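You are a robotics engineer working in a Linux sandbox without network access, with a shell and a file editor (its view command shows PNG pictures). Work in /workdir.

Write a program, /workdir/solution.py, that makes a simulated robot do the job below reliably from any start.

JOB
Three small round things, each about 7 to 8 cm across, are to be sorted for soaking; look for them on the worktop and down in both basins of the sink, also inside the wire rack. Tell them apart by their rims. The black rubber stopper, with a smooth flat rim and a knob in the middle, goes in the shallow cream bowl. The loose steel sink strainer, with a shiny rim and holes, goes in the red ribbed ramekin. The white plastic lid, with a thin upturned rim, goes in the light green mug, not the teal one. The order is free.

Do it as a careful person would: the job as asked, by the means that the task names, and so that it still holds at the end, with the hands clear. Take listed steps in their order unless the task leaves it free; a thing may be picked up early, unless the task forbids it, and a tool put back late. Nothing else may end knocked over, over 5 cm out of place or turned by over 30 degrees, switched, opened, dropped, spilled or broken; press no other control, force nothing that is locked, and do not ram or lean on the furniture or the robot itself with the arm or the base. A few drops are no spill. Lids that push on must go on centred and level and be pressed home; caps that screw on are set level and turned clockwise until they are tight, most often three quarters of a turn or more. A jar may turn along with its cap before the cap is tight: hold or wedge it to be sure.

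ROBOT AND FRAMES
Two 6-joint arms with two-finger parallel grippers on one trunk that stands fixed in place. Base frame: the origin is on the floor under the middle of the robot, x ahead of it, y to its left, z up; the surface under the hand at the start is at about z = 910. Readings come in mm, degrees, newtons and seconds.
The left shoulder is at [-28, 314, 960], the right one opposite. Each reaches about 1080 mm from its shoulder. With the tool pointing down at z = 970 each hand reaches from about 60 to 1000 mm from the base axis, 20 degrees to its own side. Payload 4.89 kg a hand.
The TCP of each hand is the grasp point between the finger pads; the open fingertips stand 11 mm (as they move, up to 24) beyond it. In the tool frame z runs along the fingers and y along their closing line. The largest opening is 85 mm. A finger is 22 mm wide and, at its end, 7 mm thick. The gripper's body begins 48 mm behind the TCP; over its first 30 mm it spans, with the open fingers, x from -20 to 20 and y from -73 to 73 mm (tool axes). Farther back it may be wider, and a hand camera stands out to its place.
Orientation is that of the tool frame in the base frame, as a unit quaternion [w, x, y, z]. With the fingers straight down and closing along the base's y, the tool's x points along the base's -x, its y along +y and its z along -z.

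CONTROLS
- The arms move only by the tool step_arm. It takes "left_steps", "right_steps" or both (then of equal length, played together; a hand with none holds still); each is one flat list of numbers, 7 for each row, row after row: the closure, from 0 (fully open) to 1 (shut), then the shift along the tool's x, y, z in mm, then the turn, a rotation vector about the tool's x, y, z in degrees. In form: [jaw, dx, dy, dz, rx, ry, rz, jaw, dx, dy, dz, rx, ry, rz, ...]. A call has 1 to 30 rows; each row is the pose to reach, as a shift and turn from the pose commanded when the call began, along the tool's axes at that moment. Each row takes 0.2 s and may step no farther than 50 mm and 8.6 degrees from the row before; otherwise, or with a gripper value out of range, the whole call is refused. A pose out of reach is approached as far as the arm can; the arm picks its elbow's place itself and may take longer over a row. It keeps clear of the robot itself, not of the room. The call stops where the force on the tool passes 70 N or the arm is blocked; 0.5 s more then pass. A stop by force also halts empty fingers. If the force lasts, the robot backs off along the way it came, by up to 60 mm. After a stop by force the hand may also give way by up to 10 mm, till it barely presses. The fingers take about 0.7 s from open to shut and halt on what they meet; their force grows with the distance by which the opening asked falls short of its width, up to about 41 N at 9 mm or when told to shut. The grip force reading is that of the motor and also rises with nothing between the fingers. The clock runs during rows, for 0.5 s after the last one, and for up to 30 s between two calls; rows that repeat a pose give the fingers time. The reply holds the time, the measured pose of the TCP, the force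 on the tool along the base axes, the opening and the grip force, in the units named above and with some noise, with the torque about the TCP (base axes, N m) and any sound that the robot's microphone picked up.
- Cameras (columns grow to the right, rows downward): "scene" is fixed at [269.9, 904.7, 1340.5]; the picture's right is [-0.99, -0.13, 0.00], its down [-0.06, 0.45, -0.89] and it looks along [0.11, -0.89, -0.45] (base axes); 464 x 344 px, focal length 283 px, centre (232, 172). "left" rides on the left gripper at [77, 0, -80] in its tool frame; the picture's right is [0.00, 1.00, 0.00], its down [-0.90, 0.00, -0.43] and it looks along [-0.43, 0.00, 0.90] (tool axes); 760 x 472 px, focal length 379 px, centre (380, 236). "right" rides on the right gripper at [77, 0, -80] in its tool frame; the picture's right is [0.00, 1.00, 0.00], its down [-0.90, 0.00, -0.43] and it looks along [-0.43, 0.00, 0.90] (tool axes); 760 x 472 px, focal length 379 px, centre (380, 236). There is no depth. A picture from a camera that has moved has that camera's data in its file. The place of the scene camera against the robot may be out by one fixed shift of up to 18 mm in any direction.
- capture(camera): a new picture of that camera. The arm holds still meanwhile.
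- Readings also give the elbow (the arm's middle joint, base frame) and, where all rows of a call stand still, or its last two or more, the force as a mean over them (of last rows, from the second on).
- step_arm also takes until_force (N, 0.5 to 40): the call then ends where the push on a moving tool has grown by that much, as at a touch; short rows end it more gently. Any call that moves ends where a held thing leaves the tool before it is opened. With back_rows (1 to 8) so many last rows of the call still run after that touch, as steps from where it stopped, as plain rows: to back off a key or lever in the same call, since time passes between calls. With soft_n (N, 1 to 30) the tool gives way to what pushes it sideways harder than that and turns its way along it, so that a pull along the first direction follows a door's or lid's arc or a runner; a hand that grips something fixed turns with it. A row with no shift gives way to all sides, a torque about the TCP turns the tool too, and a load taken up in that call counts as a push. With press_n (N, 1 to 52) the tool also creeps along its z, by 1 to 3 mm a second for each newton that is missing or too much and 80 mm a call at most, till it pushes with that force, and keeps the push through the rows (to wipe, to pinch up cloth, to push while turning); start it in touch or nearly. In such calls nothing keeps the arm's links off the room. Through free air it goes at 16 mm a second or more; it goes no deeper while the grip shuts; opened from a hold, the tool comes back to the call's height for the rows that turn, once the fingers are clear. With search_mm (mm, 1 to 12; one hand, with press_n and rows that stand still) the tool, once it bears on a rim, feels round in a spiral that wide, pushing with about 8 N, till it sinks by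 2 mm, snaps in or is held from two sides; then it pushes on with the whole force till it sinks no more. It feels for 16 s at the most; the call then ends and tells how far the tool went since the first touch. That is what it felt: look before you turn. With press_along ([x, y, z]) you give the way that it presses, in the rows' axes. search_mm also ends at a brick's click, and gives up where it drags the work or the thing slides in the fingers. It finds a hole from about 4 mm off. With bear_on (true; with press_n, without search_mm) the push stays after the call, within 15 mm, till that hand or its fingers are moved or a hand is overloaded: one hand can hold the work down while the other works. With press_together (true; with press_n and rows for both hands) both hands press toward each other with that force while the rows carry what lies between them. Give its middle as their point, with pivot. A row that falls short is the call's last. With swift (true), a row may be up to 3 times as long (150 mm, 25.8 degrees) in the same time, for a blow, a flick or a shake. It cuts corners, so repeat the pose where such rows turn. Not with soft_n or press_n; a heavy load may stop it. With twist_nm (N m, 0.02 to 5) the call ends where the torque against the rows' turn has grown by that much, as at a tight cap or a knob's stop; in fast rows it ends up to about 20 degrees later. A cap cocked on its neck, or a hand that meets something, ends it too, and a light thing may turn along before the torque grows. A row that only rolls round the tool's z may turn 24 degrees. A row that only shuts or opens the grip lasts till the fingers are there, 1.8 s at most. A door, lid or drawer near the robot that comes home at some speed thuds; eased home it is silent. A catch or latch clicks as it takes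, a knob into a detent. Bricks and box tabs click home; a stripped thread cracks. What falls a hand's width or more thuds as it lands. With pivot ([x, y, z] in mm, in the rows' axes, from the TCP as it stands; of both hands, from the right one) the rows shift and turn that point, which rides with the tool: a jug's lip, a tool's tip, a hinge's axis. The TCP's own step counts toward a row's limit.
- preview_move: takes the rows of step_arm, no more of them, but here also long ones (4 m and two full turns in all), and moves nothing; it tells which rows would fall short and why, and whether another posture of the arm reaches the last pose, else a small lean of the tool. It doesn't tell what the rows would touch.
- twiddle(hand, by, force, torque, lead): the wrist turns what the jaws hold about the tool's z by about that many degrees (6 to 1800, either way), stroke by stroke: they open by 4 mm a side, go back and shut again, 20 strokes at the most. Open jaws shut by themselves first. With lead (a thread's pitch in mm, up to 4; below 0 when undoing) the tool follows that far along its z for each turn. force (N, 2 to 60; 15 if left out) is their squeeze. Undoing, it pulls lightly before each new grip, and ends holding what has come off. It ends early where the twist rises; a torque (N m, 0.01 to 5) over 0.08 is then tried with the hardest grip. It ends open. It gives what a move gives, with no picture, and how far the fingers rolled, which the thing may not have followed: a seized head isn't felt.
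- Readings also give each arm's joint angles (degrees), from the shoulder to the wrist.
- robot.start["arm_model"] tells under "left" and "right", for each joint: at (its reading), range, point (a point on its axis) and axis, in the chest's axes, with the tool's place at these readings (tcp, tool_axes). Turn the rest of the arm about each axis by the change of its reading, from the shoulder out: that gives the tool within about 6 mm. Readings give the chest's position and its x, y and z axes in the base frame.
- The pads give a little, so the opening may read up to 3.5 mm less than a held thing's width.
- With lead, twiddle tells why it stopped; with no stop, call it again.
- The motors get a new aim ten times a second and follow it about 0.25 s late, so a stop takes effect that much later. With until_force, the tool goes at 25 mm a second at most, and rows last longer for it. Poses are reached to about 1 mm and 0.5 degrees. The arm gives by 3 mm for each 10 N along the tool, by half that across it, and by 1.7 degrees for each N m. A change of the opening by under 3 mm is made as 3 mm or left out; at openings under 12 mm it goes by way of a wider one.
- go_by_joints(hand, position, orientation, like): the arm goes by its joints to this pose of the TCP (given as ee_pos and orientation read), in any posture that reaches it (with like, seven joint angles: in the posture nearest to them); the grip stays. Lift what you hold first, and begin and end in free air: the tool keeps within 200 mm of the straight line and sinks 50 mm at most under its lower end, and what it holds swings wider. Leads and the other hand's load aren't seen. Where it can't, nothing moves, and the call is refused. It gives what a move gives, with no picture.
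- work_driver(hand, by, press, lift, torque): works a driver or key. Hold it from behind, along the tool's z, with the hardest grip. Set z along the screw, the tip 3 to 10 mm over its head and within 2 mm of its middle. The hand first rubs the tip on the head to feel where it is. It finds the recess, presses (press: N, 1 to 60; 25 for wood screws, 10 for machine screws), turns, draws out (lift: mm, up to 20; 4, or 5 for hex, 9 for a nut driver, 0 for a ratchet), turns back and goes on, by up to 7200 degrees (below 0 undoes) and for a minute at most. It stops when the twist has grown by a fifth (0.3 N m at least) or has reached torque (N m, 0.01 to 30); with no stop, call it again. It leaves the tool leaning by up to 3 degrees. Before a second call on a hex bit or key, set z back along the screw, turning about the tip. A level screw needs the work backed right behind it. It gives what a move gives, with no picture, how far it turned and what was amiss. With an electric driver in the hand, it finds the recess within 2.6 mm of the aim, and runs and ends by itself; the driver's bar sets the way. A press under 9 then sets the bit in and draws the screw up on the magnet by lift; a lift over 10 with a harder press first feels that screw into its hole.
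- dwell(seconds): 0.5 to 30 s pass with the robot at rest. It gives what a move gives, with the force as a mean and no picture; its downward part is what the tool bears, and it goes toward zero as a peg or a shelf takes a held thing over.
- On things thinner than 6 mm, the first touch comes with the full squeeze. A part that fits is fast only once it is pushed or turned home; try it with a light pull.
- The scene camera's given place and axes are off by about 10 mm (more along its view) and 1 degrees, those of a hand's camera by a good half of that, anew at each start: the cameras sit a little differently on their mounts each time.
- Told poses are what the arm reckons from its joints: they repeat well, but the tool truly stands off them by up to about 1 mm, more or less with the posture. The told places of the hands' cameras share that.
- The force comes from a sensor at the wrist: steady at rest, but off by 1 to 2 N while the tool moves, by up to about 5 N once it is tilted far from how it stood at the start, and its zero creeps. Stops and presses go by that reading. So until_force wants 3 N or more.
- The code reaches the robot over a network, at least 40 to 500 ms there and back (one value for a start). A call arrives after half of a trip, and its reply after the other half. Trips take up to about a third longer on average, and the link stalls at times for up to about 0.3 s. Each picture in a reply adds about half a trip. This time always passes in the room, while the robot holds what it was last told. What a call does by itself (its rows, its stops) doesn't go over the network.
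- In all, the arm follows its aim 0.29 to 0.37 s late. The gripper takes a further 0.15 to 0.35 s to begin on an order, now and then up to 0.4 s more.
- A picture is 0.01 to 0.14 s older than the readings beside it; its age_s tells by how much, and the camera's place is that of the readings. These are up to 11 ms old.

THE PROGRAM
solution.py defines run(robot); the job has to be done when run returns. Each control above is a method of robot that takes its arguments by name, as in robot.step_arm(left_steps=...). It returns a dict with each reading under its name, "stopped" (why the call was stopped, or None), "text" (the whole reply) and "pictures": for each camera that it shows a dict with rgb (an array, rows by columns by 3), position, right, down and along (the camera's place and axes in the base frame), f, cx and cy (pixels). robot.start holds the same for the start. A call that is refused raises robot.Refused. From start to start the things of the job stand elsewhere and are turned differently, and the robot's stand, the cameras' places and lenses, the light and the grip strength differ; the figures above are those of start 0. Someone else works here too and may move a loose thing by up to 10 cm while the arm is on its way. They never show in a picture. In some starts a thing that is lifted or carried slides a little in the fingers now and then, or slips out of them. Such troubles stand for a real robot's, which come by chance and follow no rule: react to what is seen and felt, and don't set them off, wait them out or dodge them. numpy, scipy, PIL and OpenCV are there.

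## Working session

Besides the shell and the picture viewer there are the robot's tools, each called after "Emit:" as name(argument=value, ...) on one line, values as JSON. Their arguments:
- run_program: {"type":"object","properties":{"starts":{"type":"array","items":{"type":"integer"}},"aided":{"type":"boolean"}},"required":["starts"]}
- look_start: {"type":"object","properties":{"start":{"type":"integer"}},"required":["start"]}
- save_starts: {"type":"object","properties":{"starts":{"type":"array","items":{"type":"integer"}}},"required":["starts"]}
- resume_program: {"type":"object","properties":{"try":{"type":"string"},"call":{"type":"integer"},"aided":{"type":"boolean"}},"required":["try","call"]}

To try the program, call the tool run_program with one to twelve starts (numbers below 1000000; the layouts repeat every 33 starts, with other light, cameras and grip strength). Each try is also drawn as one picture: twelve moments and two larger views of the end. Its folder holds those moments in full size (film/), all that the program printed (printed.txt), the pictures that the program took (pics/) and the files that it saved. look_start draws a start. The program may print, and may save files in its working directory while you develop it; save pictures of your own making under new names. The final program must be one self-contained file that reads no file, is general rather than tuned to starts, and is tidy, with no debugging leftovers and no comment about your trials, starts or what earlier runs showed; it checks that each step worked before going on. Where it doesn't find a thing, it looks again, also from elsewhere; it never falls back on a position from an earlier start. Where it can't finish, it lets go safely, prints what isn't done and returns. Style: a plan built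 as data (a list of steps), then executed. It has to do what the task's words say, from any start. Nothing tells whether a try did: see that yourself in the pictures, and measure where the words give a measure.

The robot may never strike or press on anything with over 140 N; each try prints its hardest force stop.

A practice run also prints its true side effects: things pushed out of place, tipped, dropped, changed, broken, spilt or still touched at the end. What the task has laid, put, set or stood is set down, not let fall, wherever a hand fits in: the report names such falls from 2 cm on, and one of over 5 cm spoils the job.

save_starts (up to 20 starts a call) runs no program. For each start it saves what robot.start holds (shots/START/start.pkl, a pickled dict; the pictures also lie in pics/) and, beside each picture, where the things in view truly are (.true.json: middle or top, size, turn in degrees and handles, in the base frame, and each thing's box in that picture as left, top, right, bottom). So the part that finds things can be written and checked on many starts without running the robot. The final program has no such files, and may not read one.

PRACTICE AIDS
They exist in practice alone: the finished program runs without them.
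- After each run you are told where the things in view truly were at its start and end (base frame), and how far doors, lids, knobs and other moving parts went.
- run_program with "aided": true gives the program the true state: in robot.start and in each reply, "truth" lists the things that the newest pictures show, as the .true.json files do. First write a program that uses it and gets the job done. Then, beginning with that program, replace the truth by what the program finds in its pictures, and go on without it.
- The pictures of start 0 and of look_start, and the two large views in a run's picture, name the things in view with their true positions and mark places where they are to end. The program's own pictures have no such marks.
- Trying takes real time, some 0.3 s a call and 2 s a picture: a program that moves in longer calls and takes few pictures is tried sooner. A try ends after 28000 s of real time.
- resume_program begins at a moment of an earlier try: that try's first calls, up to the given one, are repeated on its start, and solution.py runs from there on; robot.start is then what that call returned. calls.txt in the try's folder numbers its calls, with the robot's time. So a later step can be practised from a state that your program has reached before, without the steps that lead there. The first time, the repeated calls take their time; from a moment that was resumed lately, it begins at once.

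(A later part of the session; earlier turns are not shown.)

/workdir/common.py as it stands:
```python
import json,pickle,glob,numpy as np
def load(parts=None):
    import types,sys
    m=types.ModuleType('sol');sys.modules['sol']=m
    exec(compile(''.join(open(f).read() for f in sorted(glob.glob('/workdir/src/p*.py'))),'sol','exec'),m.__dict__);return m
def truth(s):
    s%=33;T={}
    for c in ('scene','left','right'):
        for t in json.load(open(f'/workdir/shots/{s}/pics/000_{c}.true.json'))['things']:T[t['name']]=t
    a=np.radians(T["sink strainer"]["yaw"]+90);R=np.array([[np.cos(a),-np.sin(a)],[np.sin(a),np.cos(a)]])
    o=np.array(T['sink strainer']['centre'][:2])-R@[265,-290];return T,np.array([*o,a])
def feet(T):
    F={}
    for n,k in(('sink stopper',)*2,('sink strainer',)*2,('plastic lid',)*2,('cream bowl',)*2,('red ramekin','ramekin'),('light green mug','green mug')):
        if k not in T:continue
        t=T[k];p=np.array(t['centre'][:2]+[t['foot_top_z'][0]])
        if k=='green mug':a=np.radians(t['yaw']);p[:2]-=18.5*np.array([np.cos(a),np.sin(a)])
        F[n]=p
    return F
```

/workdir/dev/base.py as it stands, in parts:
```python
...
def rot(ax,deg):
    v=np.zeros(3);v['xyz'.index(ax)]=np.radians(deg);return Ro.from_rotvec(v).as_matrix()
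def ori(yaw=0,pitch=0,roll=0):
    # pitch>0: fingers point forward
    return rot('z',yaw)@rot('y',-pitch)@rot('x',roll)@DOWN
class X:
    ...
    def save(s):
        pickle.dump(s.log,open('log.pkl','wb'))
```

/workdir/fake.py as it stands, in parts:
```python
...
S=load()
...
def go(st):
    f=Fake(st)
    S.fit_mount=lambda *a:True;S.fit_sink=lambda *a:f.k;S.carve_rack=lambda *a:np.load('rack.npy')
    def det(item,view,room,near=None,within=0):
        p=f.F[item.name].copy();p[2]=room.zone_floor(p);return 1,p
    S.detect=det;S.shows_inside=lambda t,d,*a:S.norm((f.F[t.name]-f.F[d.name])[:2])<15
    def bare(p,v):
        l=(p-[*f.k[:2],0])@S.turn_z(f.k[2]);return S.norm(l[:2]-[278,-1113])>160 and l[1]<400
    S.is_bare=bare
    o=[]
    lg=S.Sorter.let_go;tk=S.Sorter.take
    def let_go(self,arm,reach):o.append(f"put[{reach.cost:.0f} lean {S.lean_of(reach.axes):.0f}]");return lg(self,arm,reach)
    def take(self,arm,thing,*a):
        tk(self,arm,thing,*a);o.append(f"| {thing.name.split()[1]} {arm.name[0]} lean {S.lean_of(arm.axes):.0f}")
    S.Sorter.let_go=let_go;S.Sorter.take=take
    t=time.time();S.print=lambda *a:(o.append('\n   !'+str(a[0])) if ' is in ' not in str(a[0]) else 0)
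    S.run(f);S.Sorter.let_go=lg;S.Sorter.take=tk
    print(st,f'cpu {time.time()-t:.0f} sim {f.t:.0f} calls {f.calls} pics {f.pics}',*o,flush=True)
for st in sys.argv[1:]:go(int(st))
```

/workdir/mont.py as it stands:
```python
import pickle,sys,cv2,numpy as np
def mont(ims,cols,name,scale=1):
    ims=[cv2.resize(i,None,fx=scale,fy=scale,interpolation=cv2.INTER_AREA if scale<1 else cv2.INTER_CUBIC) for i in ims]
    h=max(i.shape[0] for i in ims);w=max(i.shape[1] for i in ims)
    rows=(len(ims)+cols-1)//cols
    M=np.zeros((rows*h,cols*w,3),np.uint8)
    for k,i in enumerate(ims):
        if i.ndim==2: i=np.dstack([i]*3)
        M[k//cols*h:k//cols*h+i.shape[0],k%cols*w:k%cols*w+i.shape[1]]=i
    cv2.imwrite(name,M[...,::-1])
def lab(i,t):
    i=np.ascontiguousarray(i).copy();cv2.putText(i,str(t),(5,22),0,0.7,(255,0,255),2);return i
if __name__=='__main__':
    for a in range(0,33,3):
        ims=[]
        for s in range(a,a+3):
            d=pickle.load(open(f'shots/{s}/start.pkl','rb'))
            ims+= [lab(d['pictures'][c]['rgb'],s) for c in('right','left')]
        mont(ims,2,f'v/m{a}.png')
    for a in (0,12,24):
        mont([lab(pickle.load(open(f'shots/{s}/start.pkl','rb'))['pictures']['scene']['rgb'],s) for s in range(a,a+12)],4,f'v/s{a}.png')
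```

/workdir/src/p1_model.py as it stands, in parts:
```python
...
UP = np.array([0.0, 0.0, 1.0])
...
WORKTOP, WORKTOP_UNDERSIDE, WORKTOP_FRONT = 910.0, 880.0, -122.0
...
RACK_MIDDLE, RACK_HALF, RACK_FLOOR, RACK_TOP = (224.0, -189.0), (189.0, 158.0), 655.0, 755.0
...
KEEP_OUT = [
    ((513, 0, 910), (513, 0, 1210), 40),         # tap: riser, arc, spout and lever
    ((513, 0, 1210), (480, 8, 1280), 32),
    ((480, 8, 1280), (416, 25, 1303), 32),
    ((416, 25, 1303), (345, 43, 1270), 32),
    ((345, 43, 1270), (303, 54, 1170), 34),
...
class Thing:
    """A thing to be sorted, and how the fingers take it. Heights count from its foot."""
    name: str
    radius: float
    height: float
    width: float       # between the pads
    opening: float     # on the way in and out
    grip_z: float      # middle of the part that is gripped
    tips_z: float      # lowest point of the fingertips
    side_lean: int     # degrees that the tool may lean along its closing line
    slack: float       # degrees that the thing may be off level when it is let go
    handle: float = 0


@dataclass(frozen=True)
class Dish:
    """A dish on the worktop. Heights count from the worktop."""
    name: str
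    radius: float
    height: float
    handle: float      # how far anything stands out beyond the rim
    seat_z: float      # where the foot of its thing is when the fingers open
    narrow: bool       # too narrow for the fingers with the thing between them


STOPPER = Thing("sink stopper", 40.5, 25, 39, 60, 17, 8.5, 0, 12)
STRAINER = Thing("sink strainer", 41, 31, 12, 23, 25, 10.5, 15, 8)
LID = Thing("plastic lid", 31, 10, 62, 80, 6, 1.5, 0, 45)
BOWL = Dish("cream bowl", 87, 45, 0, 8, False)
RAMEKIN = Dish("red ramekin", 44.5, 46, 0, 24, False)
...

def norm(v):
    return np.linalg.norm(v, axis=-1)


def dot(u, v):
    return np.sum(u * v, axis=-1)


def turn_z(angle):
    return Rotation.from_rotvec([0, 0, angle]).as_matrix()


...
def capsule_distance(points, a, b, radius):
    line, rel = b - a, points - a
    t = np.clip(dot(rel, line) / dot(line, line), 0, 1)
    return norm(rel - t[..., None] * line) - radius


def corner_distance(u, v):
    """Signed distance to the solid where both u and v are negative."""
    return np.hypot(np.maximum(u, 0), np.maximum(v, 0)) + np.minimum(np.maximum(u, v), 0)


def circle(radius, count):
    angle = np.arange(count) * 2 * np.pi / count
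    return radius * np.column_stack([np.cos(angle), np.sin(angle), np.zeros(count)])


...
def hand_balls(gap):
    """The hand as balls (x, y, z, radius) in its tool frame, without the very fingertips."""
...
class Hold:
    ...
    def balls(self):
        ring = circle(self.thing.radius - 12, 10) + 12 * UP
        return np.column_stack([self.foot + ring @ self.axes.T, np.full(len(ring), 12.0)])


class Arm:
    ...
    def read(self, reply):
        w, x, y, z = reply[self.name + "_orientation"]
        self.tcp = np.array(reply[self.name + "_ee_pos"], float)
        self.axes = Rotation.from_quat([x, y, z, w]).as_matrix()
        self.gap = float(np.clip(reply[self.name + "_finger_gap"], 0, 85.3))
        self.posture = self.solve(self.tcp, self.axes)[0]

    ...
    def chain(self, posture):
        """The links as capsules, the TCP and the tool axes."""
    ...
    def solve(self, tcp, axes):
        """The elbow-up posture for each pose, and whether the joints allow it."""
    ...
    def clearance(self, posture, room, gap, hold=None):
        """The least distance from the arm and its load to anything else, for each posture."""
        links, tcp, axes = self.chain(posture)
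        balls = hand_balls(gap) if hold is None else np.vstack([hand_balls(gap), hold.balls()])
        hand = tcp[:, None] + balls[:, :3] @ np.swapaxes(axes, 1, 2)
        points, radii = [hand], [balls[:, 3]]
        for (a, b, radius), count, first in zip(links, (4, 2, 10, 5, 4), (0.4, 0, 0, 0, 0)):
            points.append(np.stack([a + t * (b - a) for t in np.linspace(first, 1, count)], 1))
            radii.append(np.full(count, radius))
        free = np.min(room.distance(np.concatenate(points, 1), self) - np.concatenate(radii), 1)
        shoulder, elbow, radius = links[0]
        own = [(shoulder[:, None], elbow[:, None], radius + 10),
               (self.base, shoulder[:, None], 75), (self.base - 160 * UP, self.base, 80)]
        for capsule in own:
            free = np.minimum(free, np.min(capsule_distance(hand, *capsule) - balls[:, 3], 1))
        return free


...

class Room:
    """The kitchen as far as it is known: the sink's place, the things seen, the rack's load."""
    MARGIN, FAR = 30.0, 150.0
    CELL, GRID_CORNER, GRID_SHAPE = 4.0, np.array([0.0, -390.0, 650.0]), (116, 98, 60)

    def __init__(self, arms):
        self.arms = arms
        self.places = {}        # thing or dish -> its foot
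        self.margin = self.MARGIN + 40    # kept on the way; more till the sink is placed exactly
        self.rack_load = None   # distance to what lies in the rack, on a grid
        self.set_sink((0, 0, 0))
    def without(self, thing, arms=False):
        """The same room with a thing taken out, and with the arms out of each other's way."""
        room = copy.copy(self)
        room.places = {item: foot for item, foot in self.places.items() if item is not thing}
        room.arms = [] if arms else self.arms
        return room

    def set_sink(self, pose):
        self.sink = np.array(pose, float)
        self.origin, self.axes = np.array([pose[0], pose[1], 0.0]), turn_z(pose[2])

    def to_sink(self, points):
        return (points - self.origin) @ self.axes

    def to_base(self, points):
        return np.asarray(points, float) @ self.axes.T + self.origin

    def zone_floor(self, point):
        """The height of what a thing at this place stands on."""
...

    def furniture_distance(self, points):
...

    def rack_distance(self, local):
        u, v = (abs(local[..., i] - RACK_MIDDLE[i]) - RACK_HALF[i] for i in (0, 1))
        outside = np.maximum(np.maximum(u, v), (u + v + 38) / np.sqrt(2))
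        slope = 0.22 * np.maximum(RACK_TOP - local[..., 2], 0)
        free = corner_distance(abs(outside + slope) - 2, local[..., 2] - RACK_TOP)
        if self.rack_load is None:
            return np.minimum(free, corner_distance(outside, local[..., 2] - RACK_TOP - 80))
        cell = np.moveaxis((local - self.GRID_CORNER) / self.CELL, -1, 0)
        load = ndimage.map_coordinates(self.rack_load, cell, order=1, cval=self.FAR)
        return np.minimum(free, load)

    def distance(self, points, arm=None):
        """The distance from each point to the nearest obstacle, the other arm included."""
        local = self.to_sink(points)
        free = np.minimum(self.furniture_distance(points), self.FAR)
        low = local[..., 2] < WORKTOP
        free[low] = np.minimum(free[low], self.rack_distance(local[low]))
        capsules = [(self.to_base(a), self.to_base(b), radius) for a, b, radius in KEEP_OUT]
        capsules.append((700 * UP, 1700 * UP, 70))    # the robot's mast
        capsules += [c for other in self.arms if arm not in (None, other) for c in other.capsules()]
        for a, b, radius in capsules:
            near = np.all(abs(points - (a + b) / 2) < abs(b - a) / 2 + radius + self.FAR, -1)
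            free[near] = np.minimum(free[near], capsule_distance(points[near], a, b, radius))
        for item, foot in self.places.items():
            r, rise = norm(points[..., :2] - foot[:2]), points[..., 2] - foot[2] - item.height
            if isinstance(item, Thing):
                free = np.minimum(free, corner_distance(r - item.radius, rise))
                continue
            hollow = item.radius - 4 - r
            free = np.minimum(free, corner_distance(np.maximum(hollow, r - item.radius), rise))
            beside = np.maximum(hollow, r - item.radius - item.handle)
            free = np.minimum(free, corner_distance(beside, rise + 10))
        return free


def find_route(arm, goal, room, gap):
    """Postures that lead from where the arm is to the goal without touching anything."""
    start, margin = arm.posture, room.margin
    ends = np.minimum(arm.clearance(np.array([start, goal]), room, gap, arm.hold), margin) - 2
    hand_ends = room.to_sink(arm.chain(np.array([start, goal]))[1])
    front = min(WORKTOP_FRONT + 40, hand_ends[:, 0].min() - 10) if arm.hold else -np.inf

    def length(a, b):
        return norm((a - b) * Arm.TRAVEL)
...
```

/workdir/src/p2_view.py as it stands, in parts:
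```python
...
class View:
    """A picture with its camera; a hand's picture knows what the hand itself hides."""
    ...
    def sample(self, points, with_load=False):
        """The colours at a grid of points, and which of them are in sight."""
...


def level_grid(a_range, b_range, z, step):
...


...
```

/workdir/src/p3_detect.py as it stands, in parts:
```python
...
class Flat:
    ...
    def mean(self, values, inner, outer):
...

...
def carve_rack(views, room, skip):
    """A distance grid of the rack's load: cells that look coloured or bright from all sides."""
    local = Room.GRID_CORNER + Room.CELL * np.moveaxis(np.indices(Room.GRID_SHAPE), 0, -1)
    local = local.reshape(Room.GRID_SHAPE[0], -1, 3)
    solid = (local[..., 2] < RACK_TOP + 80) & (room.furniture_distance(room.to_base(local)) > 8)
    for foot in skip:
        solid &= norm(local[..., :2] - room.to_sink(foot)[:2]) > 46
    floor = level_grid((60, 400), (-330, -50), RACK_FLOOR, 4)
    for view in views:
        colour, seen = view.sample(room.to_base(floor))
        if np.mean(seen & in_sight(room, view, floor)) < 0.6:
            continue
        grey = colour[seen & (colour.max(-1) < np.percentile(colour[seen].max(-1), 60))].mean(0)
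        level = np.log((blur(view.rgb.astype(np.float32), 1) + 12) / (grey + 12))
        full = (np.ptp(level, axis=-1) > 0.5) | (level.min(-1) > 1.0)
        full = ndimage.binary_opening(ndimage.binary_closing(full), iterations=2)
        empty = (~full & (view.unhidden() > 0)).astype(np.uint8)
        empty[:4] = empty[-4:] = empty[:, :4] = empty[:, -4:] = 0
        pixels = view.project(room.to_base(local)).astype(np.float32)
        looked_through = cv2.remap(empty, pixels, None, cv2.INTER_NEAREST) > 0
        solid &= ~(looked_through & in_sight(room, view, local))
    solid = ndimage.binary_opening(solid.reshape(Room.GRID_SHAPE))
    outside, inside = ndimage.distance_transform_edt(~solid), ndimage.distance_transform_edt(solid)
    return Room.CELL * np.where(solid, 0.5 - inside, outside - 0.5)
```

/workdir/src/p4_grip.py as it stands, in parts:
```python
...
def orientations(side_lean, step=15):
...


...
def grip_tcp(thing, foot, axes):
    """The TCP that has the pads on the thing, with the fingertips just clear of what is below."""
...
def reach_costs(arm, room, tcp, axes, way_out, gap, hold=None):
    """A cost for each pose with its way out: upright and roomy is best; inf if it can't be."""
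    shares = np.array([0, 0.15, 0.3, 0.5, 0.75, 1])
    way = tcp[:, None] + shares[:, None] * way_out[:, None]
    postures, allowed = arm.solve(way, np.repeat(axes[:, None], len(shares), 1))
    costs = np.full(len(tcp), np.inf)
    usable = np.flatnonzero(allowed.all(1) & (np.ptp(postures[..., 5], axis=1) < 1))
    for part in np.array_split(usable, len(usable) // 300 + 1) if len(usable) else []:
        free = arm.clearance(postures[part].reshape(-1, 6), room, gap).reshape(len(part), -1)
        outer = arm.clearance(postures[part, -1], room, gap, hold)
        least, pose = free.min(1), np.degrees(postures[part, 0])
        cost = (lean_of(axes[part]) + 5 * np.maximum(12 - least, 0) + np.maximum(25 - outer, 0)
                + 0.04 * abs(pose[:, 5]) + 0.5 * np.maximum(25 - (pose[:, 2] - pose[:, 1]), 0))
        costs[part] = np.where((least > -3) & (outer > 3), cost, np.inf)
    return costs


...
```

View /workdir/runs/005_start0/film.png

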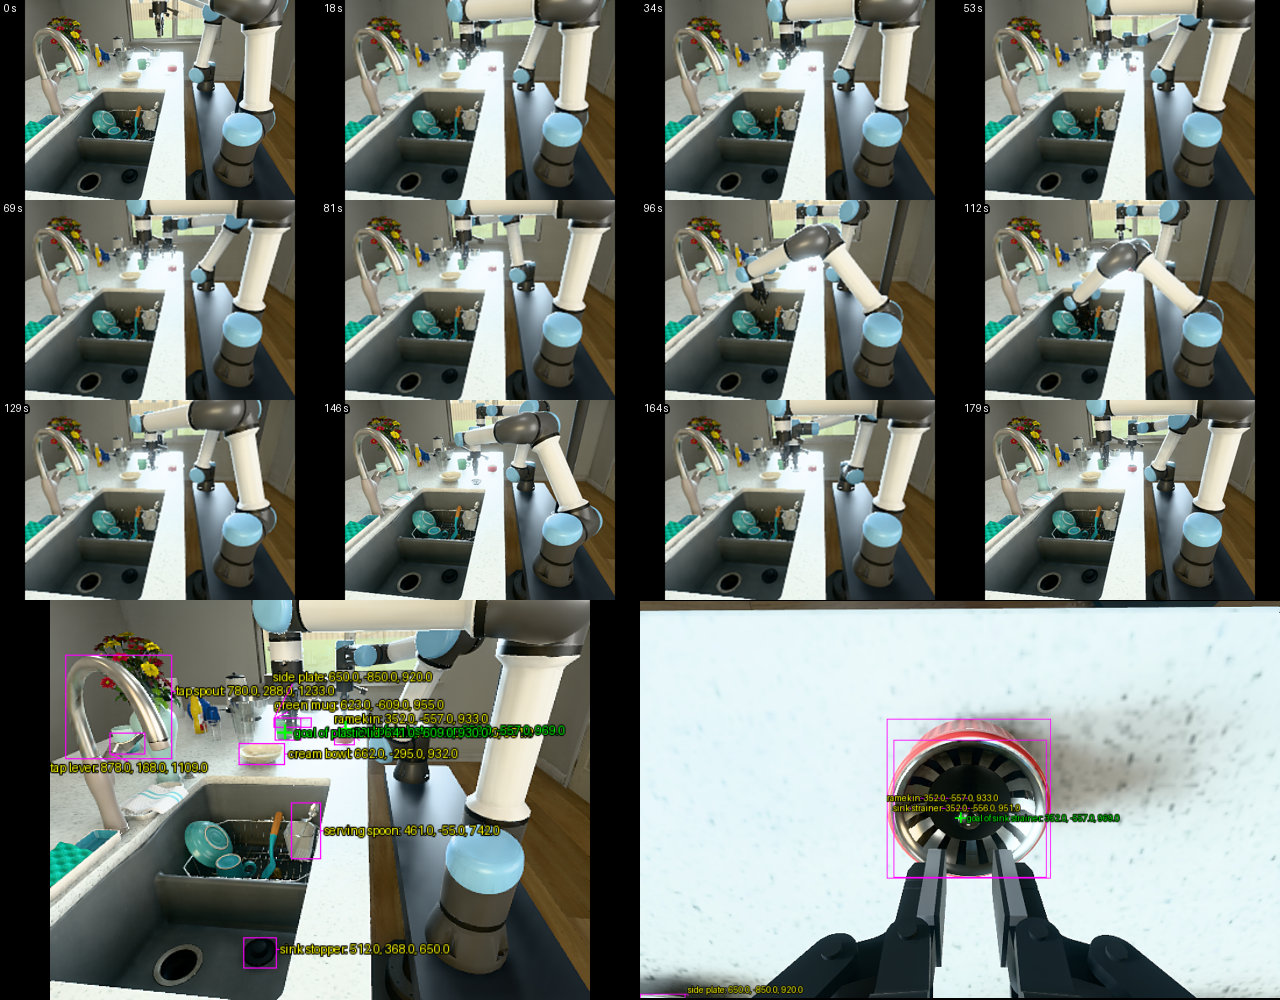

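```bash
cd /workdir && cat > prof.py <<'EOF'
import cProfile,pstats,sys,signal,runpy
def h(*a):raise KeyboardInterrupt
signal.signal(signal.SIGALRM,h);signal.alarm(int(sys.argv[1]));sys.argv=sys.argv[2:]
p=cProfile.Profile();p.enable()
try:runpy.run_path(sys.argv[0],run_name='__main__')
except KeyboardInterrupt:pass
p.disable();pstats.Stats(p).sort_stats('cumtime').print_stats(45)
EOF
OMP_NUM_THREADS=1 python3 prof.py 60 fake.py 0 | cut -c1-150 | grep -v importlib | head -60
```

```text
         4113744 function calls (4096265 primitive calls) in 60.000 seconds

   Ordered by: cumulative time
   List reduced from 2709 to 45 due to restriction <45>

   ncalls  tottime  percall  cumtime  percall filename:lineno(function)
        1    0.000    0.000   60.002   60.002 <frozen runpy>:269(run_path)
    535/2    0.016    0.000   59.996   29.998 {built-in method builtins.exec}
        1    0.000    0.000   59.994   59.994 <frozen runpy>:91(_run_module_code)
        1    0.000    0.000   59.994   59.994 <frozen runpy>:65(_run_code)
        1    0.000    0.000   59.994   59.994 fake.py:1(<module>)
        1    0.000    0.000   58.652   58.652 fake.py:29(go)
        1    0.000    0.000   58.645   58.645 sol:1302(run)
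        3    0.000    0.000   53.983   17.994 sol:1251(sort)
        5    0.000    0.000   53.983   10.797 sol:1268(advance)
     1398    1.771    0.001   53.726    0.038 sol:285(clearance)
     1398   15.980    0.011   43.560    0.031 sol:360(distance)
       29    0.052    0.002   39.026    1.346 sol:852(reach_costs)
       17    0.005    0.000   37.523    2.207 sol:886(plan_grip)
       17    0.007    0.000   33.266    1.957 sol:869(grip_options)
        3    0.001    0.000   32.726   10.909 sol:1138(choose_leg)
        7    0.000    0.000   32.715    4.674 sol:1142(best_arm)
        2    0.000    0.000   16.638    8.319 fake.py:41(take)
        2    0.000    0.000   16.637    8.319 sol:1163(take)
       25    0.009    0.000   16.193    0.648 sol:984(go_round)
       25    0.010    0.000   15.972    0.639 sol:384(find_route)
     1142    0.074    0.000   15.429    0.014 sol:394(passable)
     1137    0.018    0.000   15.006    0.013 sol:399(straight)
        6    0.000    0.000   14.494    2.416 sol:998(go_to)
   174009   14.343    0.000   14.343    0.000 {method 'reduce' of 'numpy.ufunc' objects}
    36501    3.480    0.000   10.254    0.000 sol:157(capsule_distance)
    55391    0.175    0.000    5.212    0.000 sol:139(norm)
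    13854    5.199    0.000    5.199    0.000 sol:163(corner_distance)
        2    0.000    0.000    4.427    2.214 sol:1211(put_in)
        8    0.026    0.003    4.117    0.515 sol:875(release_costs)
    73764    1.282    0.000    3.678    0.000 sol:143(dot)
     1414    0.830    0.001    3.161    0.002 sol:341(furniture_distance)
     3846    0.486    0.000    2.708    0.001 sol:237(chain)
       16    0.001    0.000    2.567    0.160 sol:1021(look_at)
     1398    0.532    0.000    2.515    0.002 sol:349(rack_distance)
       17    0.014    0.001    2.431    0.143 sol:1051(take_views)
        1    0.001    0.001    2.119    2.119 sol:1046(find_sink)
        1    0.080    0.080    2.116    2.116 sol:516(spot_sink)
       61    0.002    0.000    1.849    0.030 sol:496(slide)
       61    1.841    0.030    1.841    0.030 {filter2D}
```

```bash
cd /workdir && python3 - <<'EOF'
p='/workdir/src/p1_model.py';s=open(p).read()
s=s.replace('''def norm(v):
    return np.linalg.norm(v, axis=-1)


def dot(u, v):
    return np.sum(u * v, axis=-1)
''','''def dot(u, v):
    return np.einsum("...i,...i", u, v)


def norm(v):
    return np.sqrt(dot(v, v))
''')
s=s.replace('''    return np.hypot(np.maximum(u, 0), np.maximum(v, 0)) + np.minimum(np.maximum(u, v), 0)''','''    return np.where(np.minimum(u, v) > 0, np.sqrt(u * u + v * v), np.maximum(u, v))''')
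a=s.index('    def distance(self, points, arm=None):');b=s.index('def find_route')
s=s[:a]+'''    def distance(self, points, arm, enough):
        """The distance from each point to the nearest obstacle; beyond enough it is not exact."""
        free = self.furniture_distance(points)
        low = points[:, 2] < WORKTOP
        free[low] = np.minimum(free[low], self.rack_distance(self.to_sink(points[low])))
        x, y, z = points.T.copy()

        def round_about(a, b, reach):
            (x0, y0, z0), (x1, y1, z1) = np.minimum(a, b) - reach, np.maximum(a, b) + reach
            return np.flatnonzero((x > x0) & (x < x1) & (y > y0) & (y < y1) & (z > z0) & (z < z1))

        capsules = [(self.to_base(a), self.to_base(b), radius) for a, b, radius in KEEP_OUT]
        capsules.append((700 * UP, 1700 * UP, 70))    # the robot's mast
        capsules += [c for other in self.arms if other is not arm for c in other.capsules()]
        for a, b, radius in capsules:
            near = round_about(a, b, radius + enough)
            free[near] = np.minimum(free[near], capsule_distance(points[near], a, b, radius))
        for item, foot in self.places.items():
            near = round_about(foot, foot + item.height * UP, item.radius + item.handle + enough)
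            free[near] = np.minimum(free[near], item.distance(points[near] - foot))
        return free


'''+s[b:]
s=s.replace('''    handle: float = 0
''','''    handle: float = 0

    def distance(self, offsets):
        return corner_distance(norm(offsets[:, :2]) - self.radius, offsets[:, 2] - self.height)
''')
s=s.replace('''    narrow: bool       # too narrow for the fingers with the thing between them
''','''    narrow: bool       # too narrow for the fingers with the thing between them

    def distance(self, offsets):
        out, rise = norm(offsets[:, :2]) - self.radius, offsets[:, 2] - self.height
        wall = corner_distance(np.maximum(-4 - out, out), rise)
        return np.minimum(wall, corner_distance(np.maximum(-4 - out, out - self.handle), rise + 10))
''')
s=s.replace('''        free = np.min(room.distance(np.concatenate(points, 1), self) - np.concatenate(radii), 1)
''','''        radii = np.concatenate(radii)
        free = room.distance(np.concatenate(points, 1).reshape(-1, 3), self, room.margin + 75)
        free = np.min(free.reshape(-1, len(radii)) - radii, 1)
''')
s=s.replace('MARGIN, FAR = 30.0, 150.0','MARGIN = 30.0').replace('cval=self.FAR','cval=200')
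s=s.replace('''            free = np.minimum(free, np.min(capsule_distance(hand, *capsule) - balls[:, 3], 1))''','''            free = np.minimum(free, np.min(capsule_distance(hand[:, big], *capsule) - balls[big, 3], 1))''')
s=s.replace('''        shoulder, elbow, radius = links[0]
''','''        (shoulder, elbow, radius), big = links[0], balls[:, 3] > 20
''')
open(p,'w').write(s)
p='/workdir/src/p4_grip.py';s=open(p).read()
s=s.replace('''    for part in np.array_split(usable, len(usable) // 300 + 1) if len(usable) else []:
''','''    usable = usable[arm.clearance(postures[usable, 0], room, gap) > -3]
    for part in np.array_split(usable, len(usable) // 100 + 1) if len(usable) else []:
''')
open(p,'w').write(s)
p='fake.py';s=open(p).read()
s=s.replace("for st in sys.argv[1:]:","""fr=S.find_route
def find_route(arm,goal,room,gap):
    t=time.time();r=None
    try:r=fr(arm,goal,room,gap);return r
    finally:
        if time.time()-t>3 or r is None:print('  route',arm.name,r and len(r),round(time.time()-t),np.degrees(arm.posture).round(),np.degrees(goal).round(),room.to_sink(arm.chain(np.array([arm.posture,goal]))[1]).round().tolist(),arm.clearance(np.array([arm.posture,goal]),room,gap,arm.hold).round(),flush=True)
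S.find_route=find_route
for st in sys.argv[1:]:""")
open(p,'w').write(s)
EOF
OMP_NUM_THREADS=1 python3 prof.py 90 fake.py 0 | cut -c1-250 | grep -v importlib | head -50
```

```text
  route right 2 6 [-33.  34.  72. 106.  -3. -11.] [ 52.  74.  94.  90.  -0. -22.] [[307.0, -910.0, 1172.0], [140.0, 105.0, 809.0]] [136.  43.]
  route right 2 6 [-66. -30.  83.  94. -11. -24.] [ 24.  49.  96. 106.   2.   6.] [[-45.0, -849.0, 1132.0], [312.0, -263.0, 937.0]] [65. 50.]
  route right 2 6 [-66. -30.  83.  94. -11. -24.] [ 24.  49.  96. 106.   2.   6.] [[-45.0, -849.0, 1132.0], [312.0, -263.0, 937.0]] [65. 50.]
  route right 2 7 [-66. -30.  83.  94. -11. -24.] [ 24.  49.  96. 106.   2.   6.] [[-45.0, -849.0, 1132.0], [312.0, -263.0, 937.0]] [65. 50.]
  route right 2 7 [-66. -30.  83.  94. -11. -24.] [ 24.  49.  96. 106.   2.   6.] [[-45.0, -849.0, 1132.0], [312.0, -263.0, 937.0]] [65. 50.]
  route right None 3 [-66. -30.  83.  94. -11. -24.] [ 24.  49.  96. 106.   2.   6.] [[-45.0, -849.0, 1132.0], [312.0, -263.0, 937.0]] [65. 50.]
         17664016 function calls (17646373 primitive calls) in 90.005 seconds

   Ordered by: cumulative time
   List reduced from 2738 to 45 due to restriction <45>

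   ncalls  tottime  percall  cumtime  percall filename:lineno(function)
       10    0.000    0.000  154.627   15.463 sol:1278(advance)
        3    0.000    0.000   98.886   32.962 sol:1261(sort)
        1    0.000    0.000   90.007   90.007 <frozen runpy>:91(_run_module_code)
    535/2    0.015    0.000   90.002   45.001 {built-in method builtins.exec}
        1    0.000    0.000   89.999   89.999 <frozen runpy>:65(_run_code)
        1    0.000    0.000   89.999   89.999 fake.py:1(<module>)
        1    0.000    0.000   89.999   89.999 fake.py:29(go)
        1    0.000    0.000   88.785   88.785 sol:1312(run)
     6201    6.555    0.001   72.194    0.012 sol:293(clearance)
     6201    5.189    0.001   52.944    0.009 sol:370(distance)
     5516    0.087    0.000   48.401    0.009 sol:408(straight)
       45    0.015    0.000   46.742    1.039 sol:994(go_round)
       45    0.002    0.000   46.336    1.030 fake.py:48(find_route)
       45    0.038    0.001   46.288    1.029 sol:393(find_route)
     5534    0.335    0.000   44.782    0.008 sol:403(passable)
       36    0.001    0.000   40.116    1.114 sol:1031(look_at)
      228    0.020    0.000   38.040    0.167 sol:896(plan_grip)
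        7    0.007    0.001   37.234    5.319 sol:1148(choose_leg)
      112    0.004    0.000   37.093    0.331 sol:1152(best_arm)
      240    0.381    0.002   35.310    0.147 sol:861(reach_costs)
      228    0.231    0.001   34.179    0.150 sol:879(grip_options)
        5    0.000    0.000   31.063    6.213 sol:1107(search)
       26    0.007    0.000   30.372    1.168 sol:1061(take_views)
1425/1372    0.003    0.000   28.740    0.021 {built-in method builtins.max}
       32    0.000    0.000   28.736    0.898 sol:1096(spot)
      141    0.000    0.000   28.735    0.204 sol:1098(<genexpr>)
   164036    4.909    0.000   13.245    0.000 sol:165(capsule_distance)
   165659    9.739    0.000   12.419    0.000 sol:377(round_about)
    17614    2.123    0.000   12.166    0.001 sol:245(chain)
        7    0.005    0.001    9.759    1.394 sol:1249(lies_in)
     6237    2.876    0.000    9.024    0.001 sol:351(furniture_distance)
     6201    1.859    0.000    8.652    0.001 sol:359(rack_distance)
        6    0.000    0.000    7.906    1.318 sol:1008(go_to)
        2    0.000    0.000    7.211    3.606 fake.py:41(take)
        2    0.000    0.000    7.211    3.605 sol:1173(take)
   563426    2.158    0.000    6.988    0.000 sol:147(dot)
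```

```bash
cd /workdir && cat > d2.py <<'EOF'
from common import *
S=load();np.set_printoptions(precision=0,suppress=True,linewidth=200)
import sys,time
for st in map(int,sys.argv[1:]):
    d=pickle.load(open(f'shots/{st}/start.pkl','rb'));T,k=truth(st);F=feet(T)
    A={h:S.Arm(h,d) for h in('left','right')};room=S.Room([]);room.set_sink(k);room.margin=30;room.rack_load=np.load('rack.npy')
    for it in S.SIGNS:p=F[it.name].copy();p[2]=room.zone_floor(p);room.places[it]=p
    th=S.STRAINER;a=A['left'];r=room.without(th)
    ax=S.orientations(15);tcp=S.grip_tcp(th,room.places[th],ax);po,ok=a.solve(tcp,ax)
    c=np.where(ok,a.clearance(po,r,th.opening),-99);c2=a.clearance(a.solve(tcp-140*ax[:,:,2],ax)[0],r,th.opening)
    ang=np.array(list(S.itertools.product(range(0, 360, 15), range(-45, 46, 5),range(-15, 16, 5))))
    print(st,ok.sum())
    for i in np.argsort(-c)[:6]:print(ang[i],c[i].round(1),c2[i].round(1),np.degrees(po[i]))
    if st==0:
        from dev.base import rot,ori
        R=rot('y',6)@ori(-90,0);t=S.grip_tcp(th,room.places[th],R);print(t,room.places[th])
        b=S.hand_balls(18.7);pts=t+b[:,:3]@R.T;dd=r.distance(pts,a,100)-b[:,3]
        for i in np.argsort(dd)[:8]:print(b[i],room.to_sink(pts[i]),dd[i].round(1))
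EOF
python3 d2.py 0 14 19; python3 - <<'EOF'
import numpy as np,cv2
from mont import *
G=np.load('/workdir/rack.npy');H=np.where(G<0,650+4*np.arange(60),640).max(2)
i=cv2.applyColorMap(((H-640)/260*255).astype(np.uint8),cv2.COLORMAP_TURBO)[...,::-1].copy();i=cv2.resize(i,None,fx=7,fy=7,interpolation=0)
cv2.circle(i,(int(100/4*7),int(265/4*7)),int(41/4*7),(255,255,255),1)
mont([i],1,'/workdir/v/a.png')
EOF
```

```text
0 2946
[300  -5   0] 0.4 20.1 [-28.  55. 132.  94.   3. -32.]
[300 -10   0] 0.3 1.1 [-29.  57. 129.  99.   5. -31.]
[285 -10  -5] -0.1 -1.8 [-29.  58. 128. 101.   4. -46.]
[270   0  -5] -1.0 17.1 [-26.  55. 133.  94.  -2. -64.]
[135   0   0] -1.5 20.5 [-27.  54. 135.  90.   0. 162.]
[315   0   0] -1.5 21.3 [-27.  54. 135.  90.   0. -18.]
[638. -27. 692.] [637. -27. 655.]
[  81.    0. -100.   24.] [ 277. -209.  791.] -2.9
[   0.    0. -155.   43.] [ 282. -290.  846.] -1.2
[   0.    0. -128.   43.] [ 280. -290.  819.] -0.8
[ -6. -58. -68.   8.] [ 215. -296.  766.] 2.3
[  6.  58. -68.   8.] [ 331. -284.  753.] 3.3
[  6. -58. -68.   8.] [ 215. -284.  766.] 5.8
[ -6. -52. -58.   8.] [ 220. -296.  755.] 6.3
[  6. -52. -58.   8.] [ 220. -284.  755.] 7.1
14 846
[150 -15  10] 1.8 18.7 [-20.  81. 108.  77. -13. 170.]
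[315  15 -10] -2.0 8.3 [-19.  85. 103.  81. -16. -26.]
[135 -15  10] -2.0 8.3 [-19.  85. 103.  81. -16. 154.]
[135 -20  10] -3.1 13.5 [-18.  80. 110.  76. -18. 154.]
[315  20 -10] -3.1 13.5 [-18.  80. 110.  76. -18. -26.]
[150 -20  10] -3.5 10.7 [-19.  78. 114.  72. -13. 170.]
19 1199
[330   5 -10] -1.5 10.2 [-28.  83. 103.  85. -10.  -2.]
[315   5   0] -1.5 26.4 [-31.  85. 100.  85.  -1. -14.]
[135  -5   0] -1.5 26.4 [-31.  85. 100.  85.  -1. 166.]
[315  15 -10] -2.0 8.3 [-27.  76. 113.  79. -14. -18.]
[135 -15  10] -2.0 8.3 [-27.  76. 113.  79. -14. 162.]
[330  10 -10] -2.3 14.7 [-28.  78. 111.  80. -10.  -2.]
```

View /workdir/v/a.png

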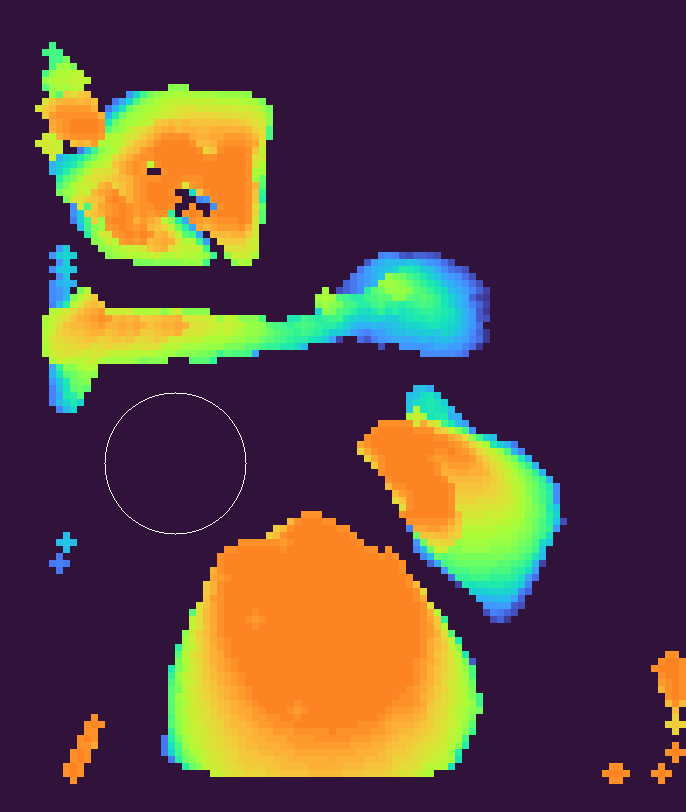

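```bash
cd /workdir && cat > d3.py <<'EOF'
from common import *
import cv2
from mont import *
S=load()
L=pickle.load(open('runs/004_start0/log.pkl','rb'));X=pickle.load(open('cal0.pkl','rb'))
d=pickle.load(open(f'shots/0/start.pkl','rb'));T,k=truth(0);F=feet(T)
A={h:S.Arm(h,d) for h in('left','right')};room=S.Room(list(A.values()));room.set_sink(k)
A['left'].mount=X['left',6][:6]
V=[]
for e in L[:40]:
    a=A[e['cam']];a.read(e);V.append(S.View(e['pic'],a))
ims=[]
for z in (720,740,755,770,785,800):
    g=room.to_base(S.level_grid((150,460),(-380,-40),z,.7))
    ims.append(lab(np.mean([V[i].sample(g)[0] for i in(0,1,4,5,14,24)],0).astype(np.uint8),z))
mont(ims,3,'v/a.png')
print(sorted(T))
EOF
python3 d3.py
```

```text
['cream bowl', 'green mug', 'plastic lid', 'ramekin', 'sink stopper', 'sink strainer']
```

View /workdir/v/a.png

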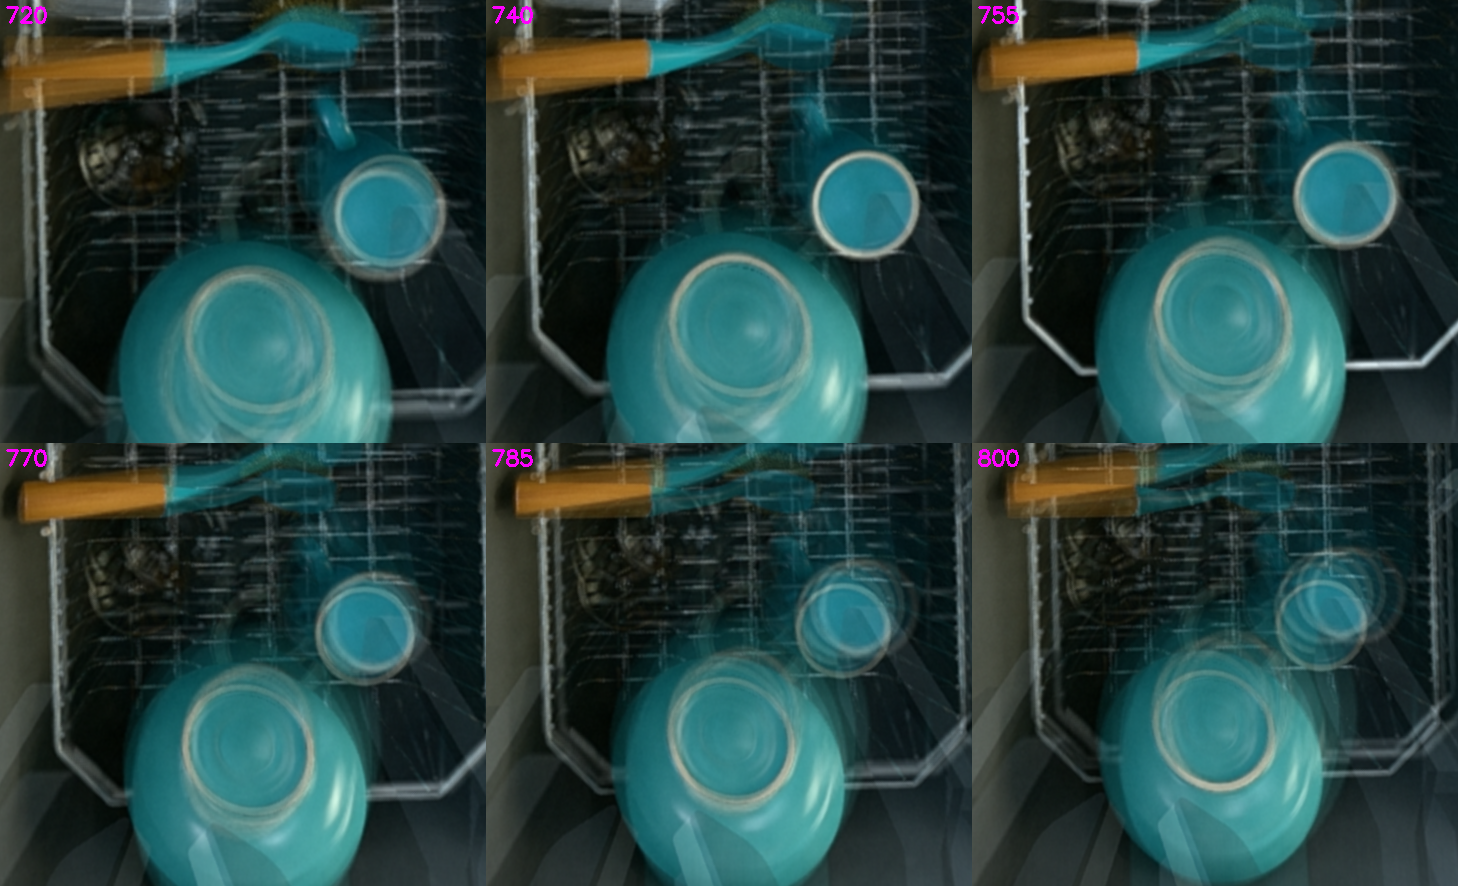

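```bash
cd /workdir && python3 - <<'EOF'
p='/workdir/src/p1_model.py';s=open(p).read()
s=s.replace('''    def rack_distance(self, local):
        u, v = (abs(local[..., i] - RACK_MIDDLE[i]) - RACK_HALF[i] for i in (0, 1))
        outside = np.maximum(np.maximum(u, v), (u + v + 38) / np.sqrt(2))
''','''    def rack_distance(self, local):
        outside = outside_rack(local)
''')
s=s.replace('''class Room:
''','''def outside_rack(local):
    """How far places in the sink's frame lie outside the rack's rim."""
    u, v = (abs(local[..., i] - RACK_MIDDLE[i]) - RACK_HALF[i] for i in (0, 1))
    return np.maximum(np.maximum(u, v), (u + v + 38) / np.sqrt(2))


class Room:
''')
open(p,'w').write(s)
p='/workdir/src/p3_detect.py';s=open(p).read()
s=s.replace('''    solid = (local[..., 2] < RACK_TOP + 80) & (room.furniture_distance(room.to_base(local)) > 8)
''','''    tallest = RACK_TOP + np.clip(80 + 0.75 * outside_rack(local), 5, 80)    # tall things lean on the rim
    solid = (local[..., 2] < tallest) & (room.furniture_distance(room.to_base(local)) > 8)
''')
open(p,'w').write(s)
p='fake.py';s=open(p).read()
s=s.replace("o.append('\\n   !'+str(a[0]))","print('   !'+str(a[0]),flush=True)")
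open(p,'w').write(s)
EOF
cat >> d3.py <<'EOF'
np.save('rack.npy',S.carve_rack([V[i] for i in(1,2,5,14,15)],room,[F['sink strainer']]))
EOF
python3 d3.py; python3 d2.py 0 14 19;  OMP_NUM_THREADS=1 timeout 200 python3 fake.py 0 | cut -c1-250 
```

```text
['cream bowl', 'green mug', 'plastic lid', 'ramekin', 'sink stopper', 'sink strainer']
0 2946
[255  -5 -10] 7.1 3.2 [-28.  58. 127. 101.   3. -76.]
[255  -5 -15] 5.3 -3.0 [-28.  60. 124. 106.   1. -76.]
[255   0 -10] 5.1 23.7 [-26.  57. 129. 100.  -2. -79.]
[ 75 -10   5] 4.8 41.3 [-23.  54. 134.  94. -11.  98.]
[255   0  -5] 4.1 29.5 [-27.  55. 132.  95.  -1. -78.]
[270  -5 -10] 3.6 11.5 [-27.  57. 128. 101.  -0. -62.]
[638. -27. 692.] [637. -27. 655.]
[ -6. -58. -68.   8.] [ 215. -296.  766.] 2.3
[  6.  58. -68.   8.] [ 331. -284.  753.] 3.3
[  6. -58. -68.   8.] [ 215. -284.  766.] 5.8
[ -6. -52. -58.   8.] [ 220. -296.  755.] 6.3
[  6. -52. -58.   8.] [ 220. -284.  755.] 7.1
[  6.  52. -58.   8.] [ 324. -284.  744.] 10.3
[ -6. -47. -47.   8.] [ 225. -296.  744.] 11.0
[  6. -47. -47.   8.] [ 225. -284.  744.] 11.0
14 846
[150 -15  15] 3.5 60.9 [-18.  82. 108.  78. -18. 168.]
[150 -15  10] 2.4 51.5 [-20.  81. 108.  77. -13. 170.]
[ 60 -20 -15] 2.1 62.6 [-17.  82. 109.  79. -22.  82.]
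[150 -20  15] 1.3 55.5 [-18.  78. 114.  73. -19. 168.]
[ 60 -25 -15] -0.1 54.9 [-16.  83. 108.  80. -27.  81.]
[135 -25  15] -1.1 59.6 [-16.  79. 114.  75. -25. 151.]
19 1199
[ 60 -15 -10] 3.5 62.8 [-27.  77. 112.  80. -15.  90.]
[330  10 -15] 3.0 60.7 [-27.  77. 111.  81. -16.  -3.]
[ 60 -10  -5] 2.9 59.5 [-28.  83. 103.  85. -10.  89.]
[330   5 -10] 2.9 61.3 [-28.  83. 103.  85. -10.  -2.]
[ 60 -20 -10] 2.8 55.7 [-26.  77. 113.  81. -20.  89.]
[ 60 -20 -15] 2.1 62.6 [-26.  74. 118.  76. -20.  91.]
  route right 2 5 [-33.  34.  72. 106.  -3. -11.] [ 52.  74.  94.  90.  -0. -22.] [[307.0, -910.0, 1172.0], [140.0, 105.0, 809.0]] [136.  43.]
  route left 2 9 [ 75. -15.  70.  90.   0.  -0.] [-27.  45. 117.  95.  -1. -78.] [[-90.0, 469.0, 1263.0], [278.0, -293.0, 831.0]] [167.  29.]
0 cpu 49 sim 255 calls 81 pics 30 | lid r lean 0 put[1 lean 0] | stopper r lean 0 put[1 lean 0] | strainer l lean 5 put[11 lean 5] | strainer r lean 0 put[0 lean 0]
```

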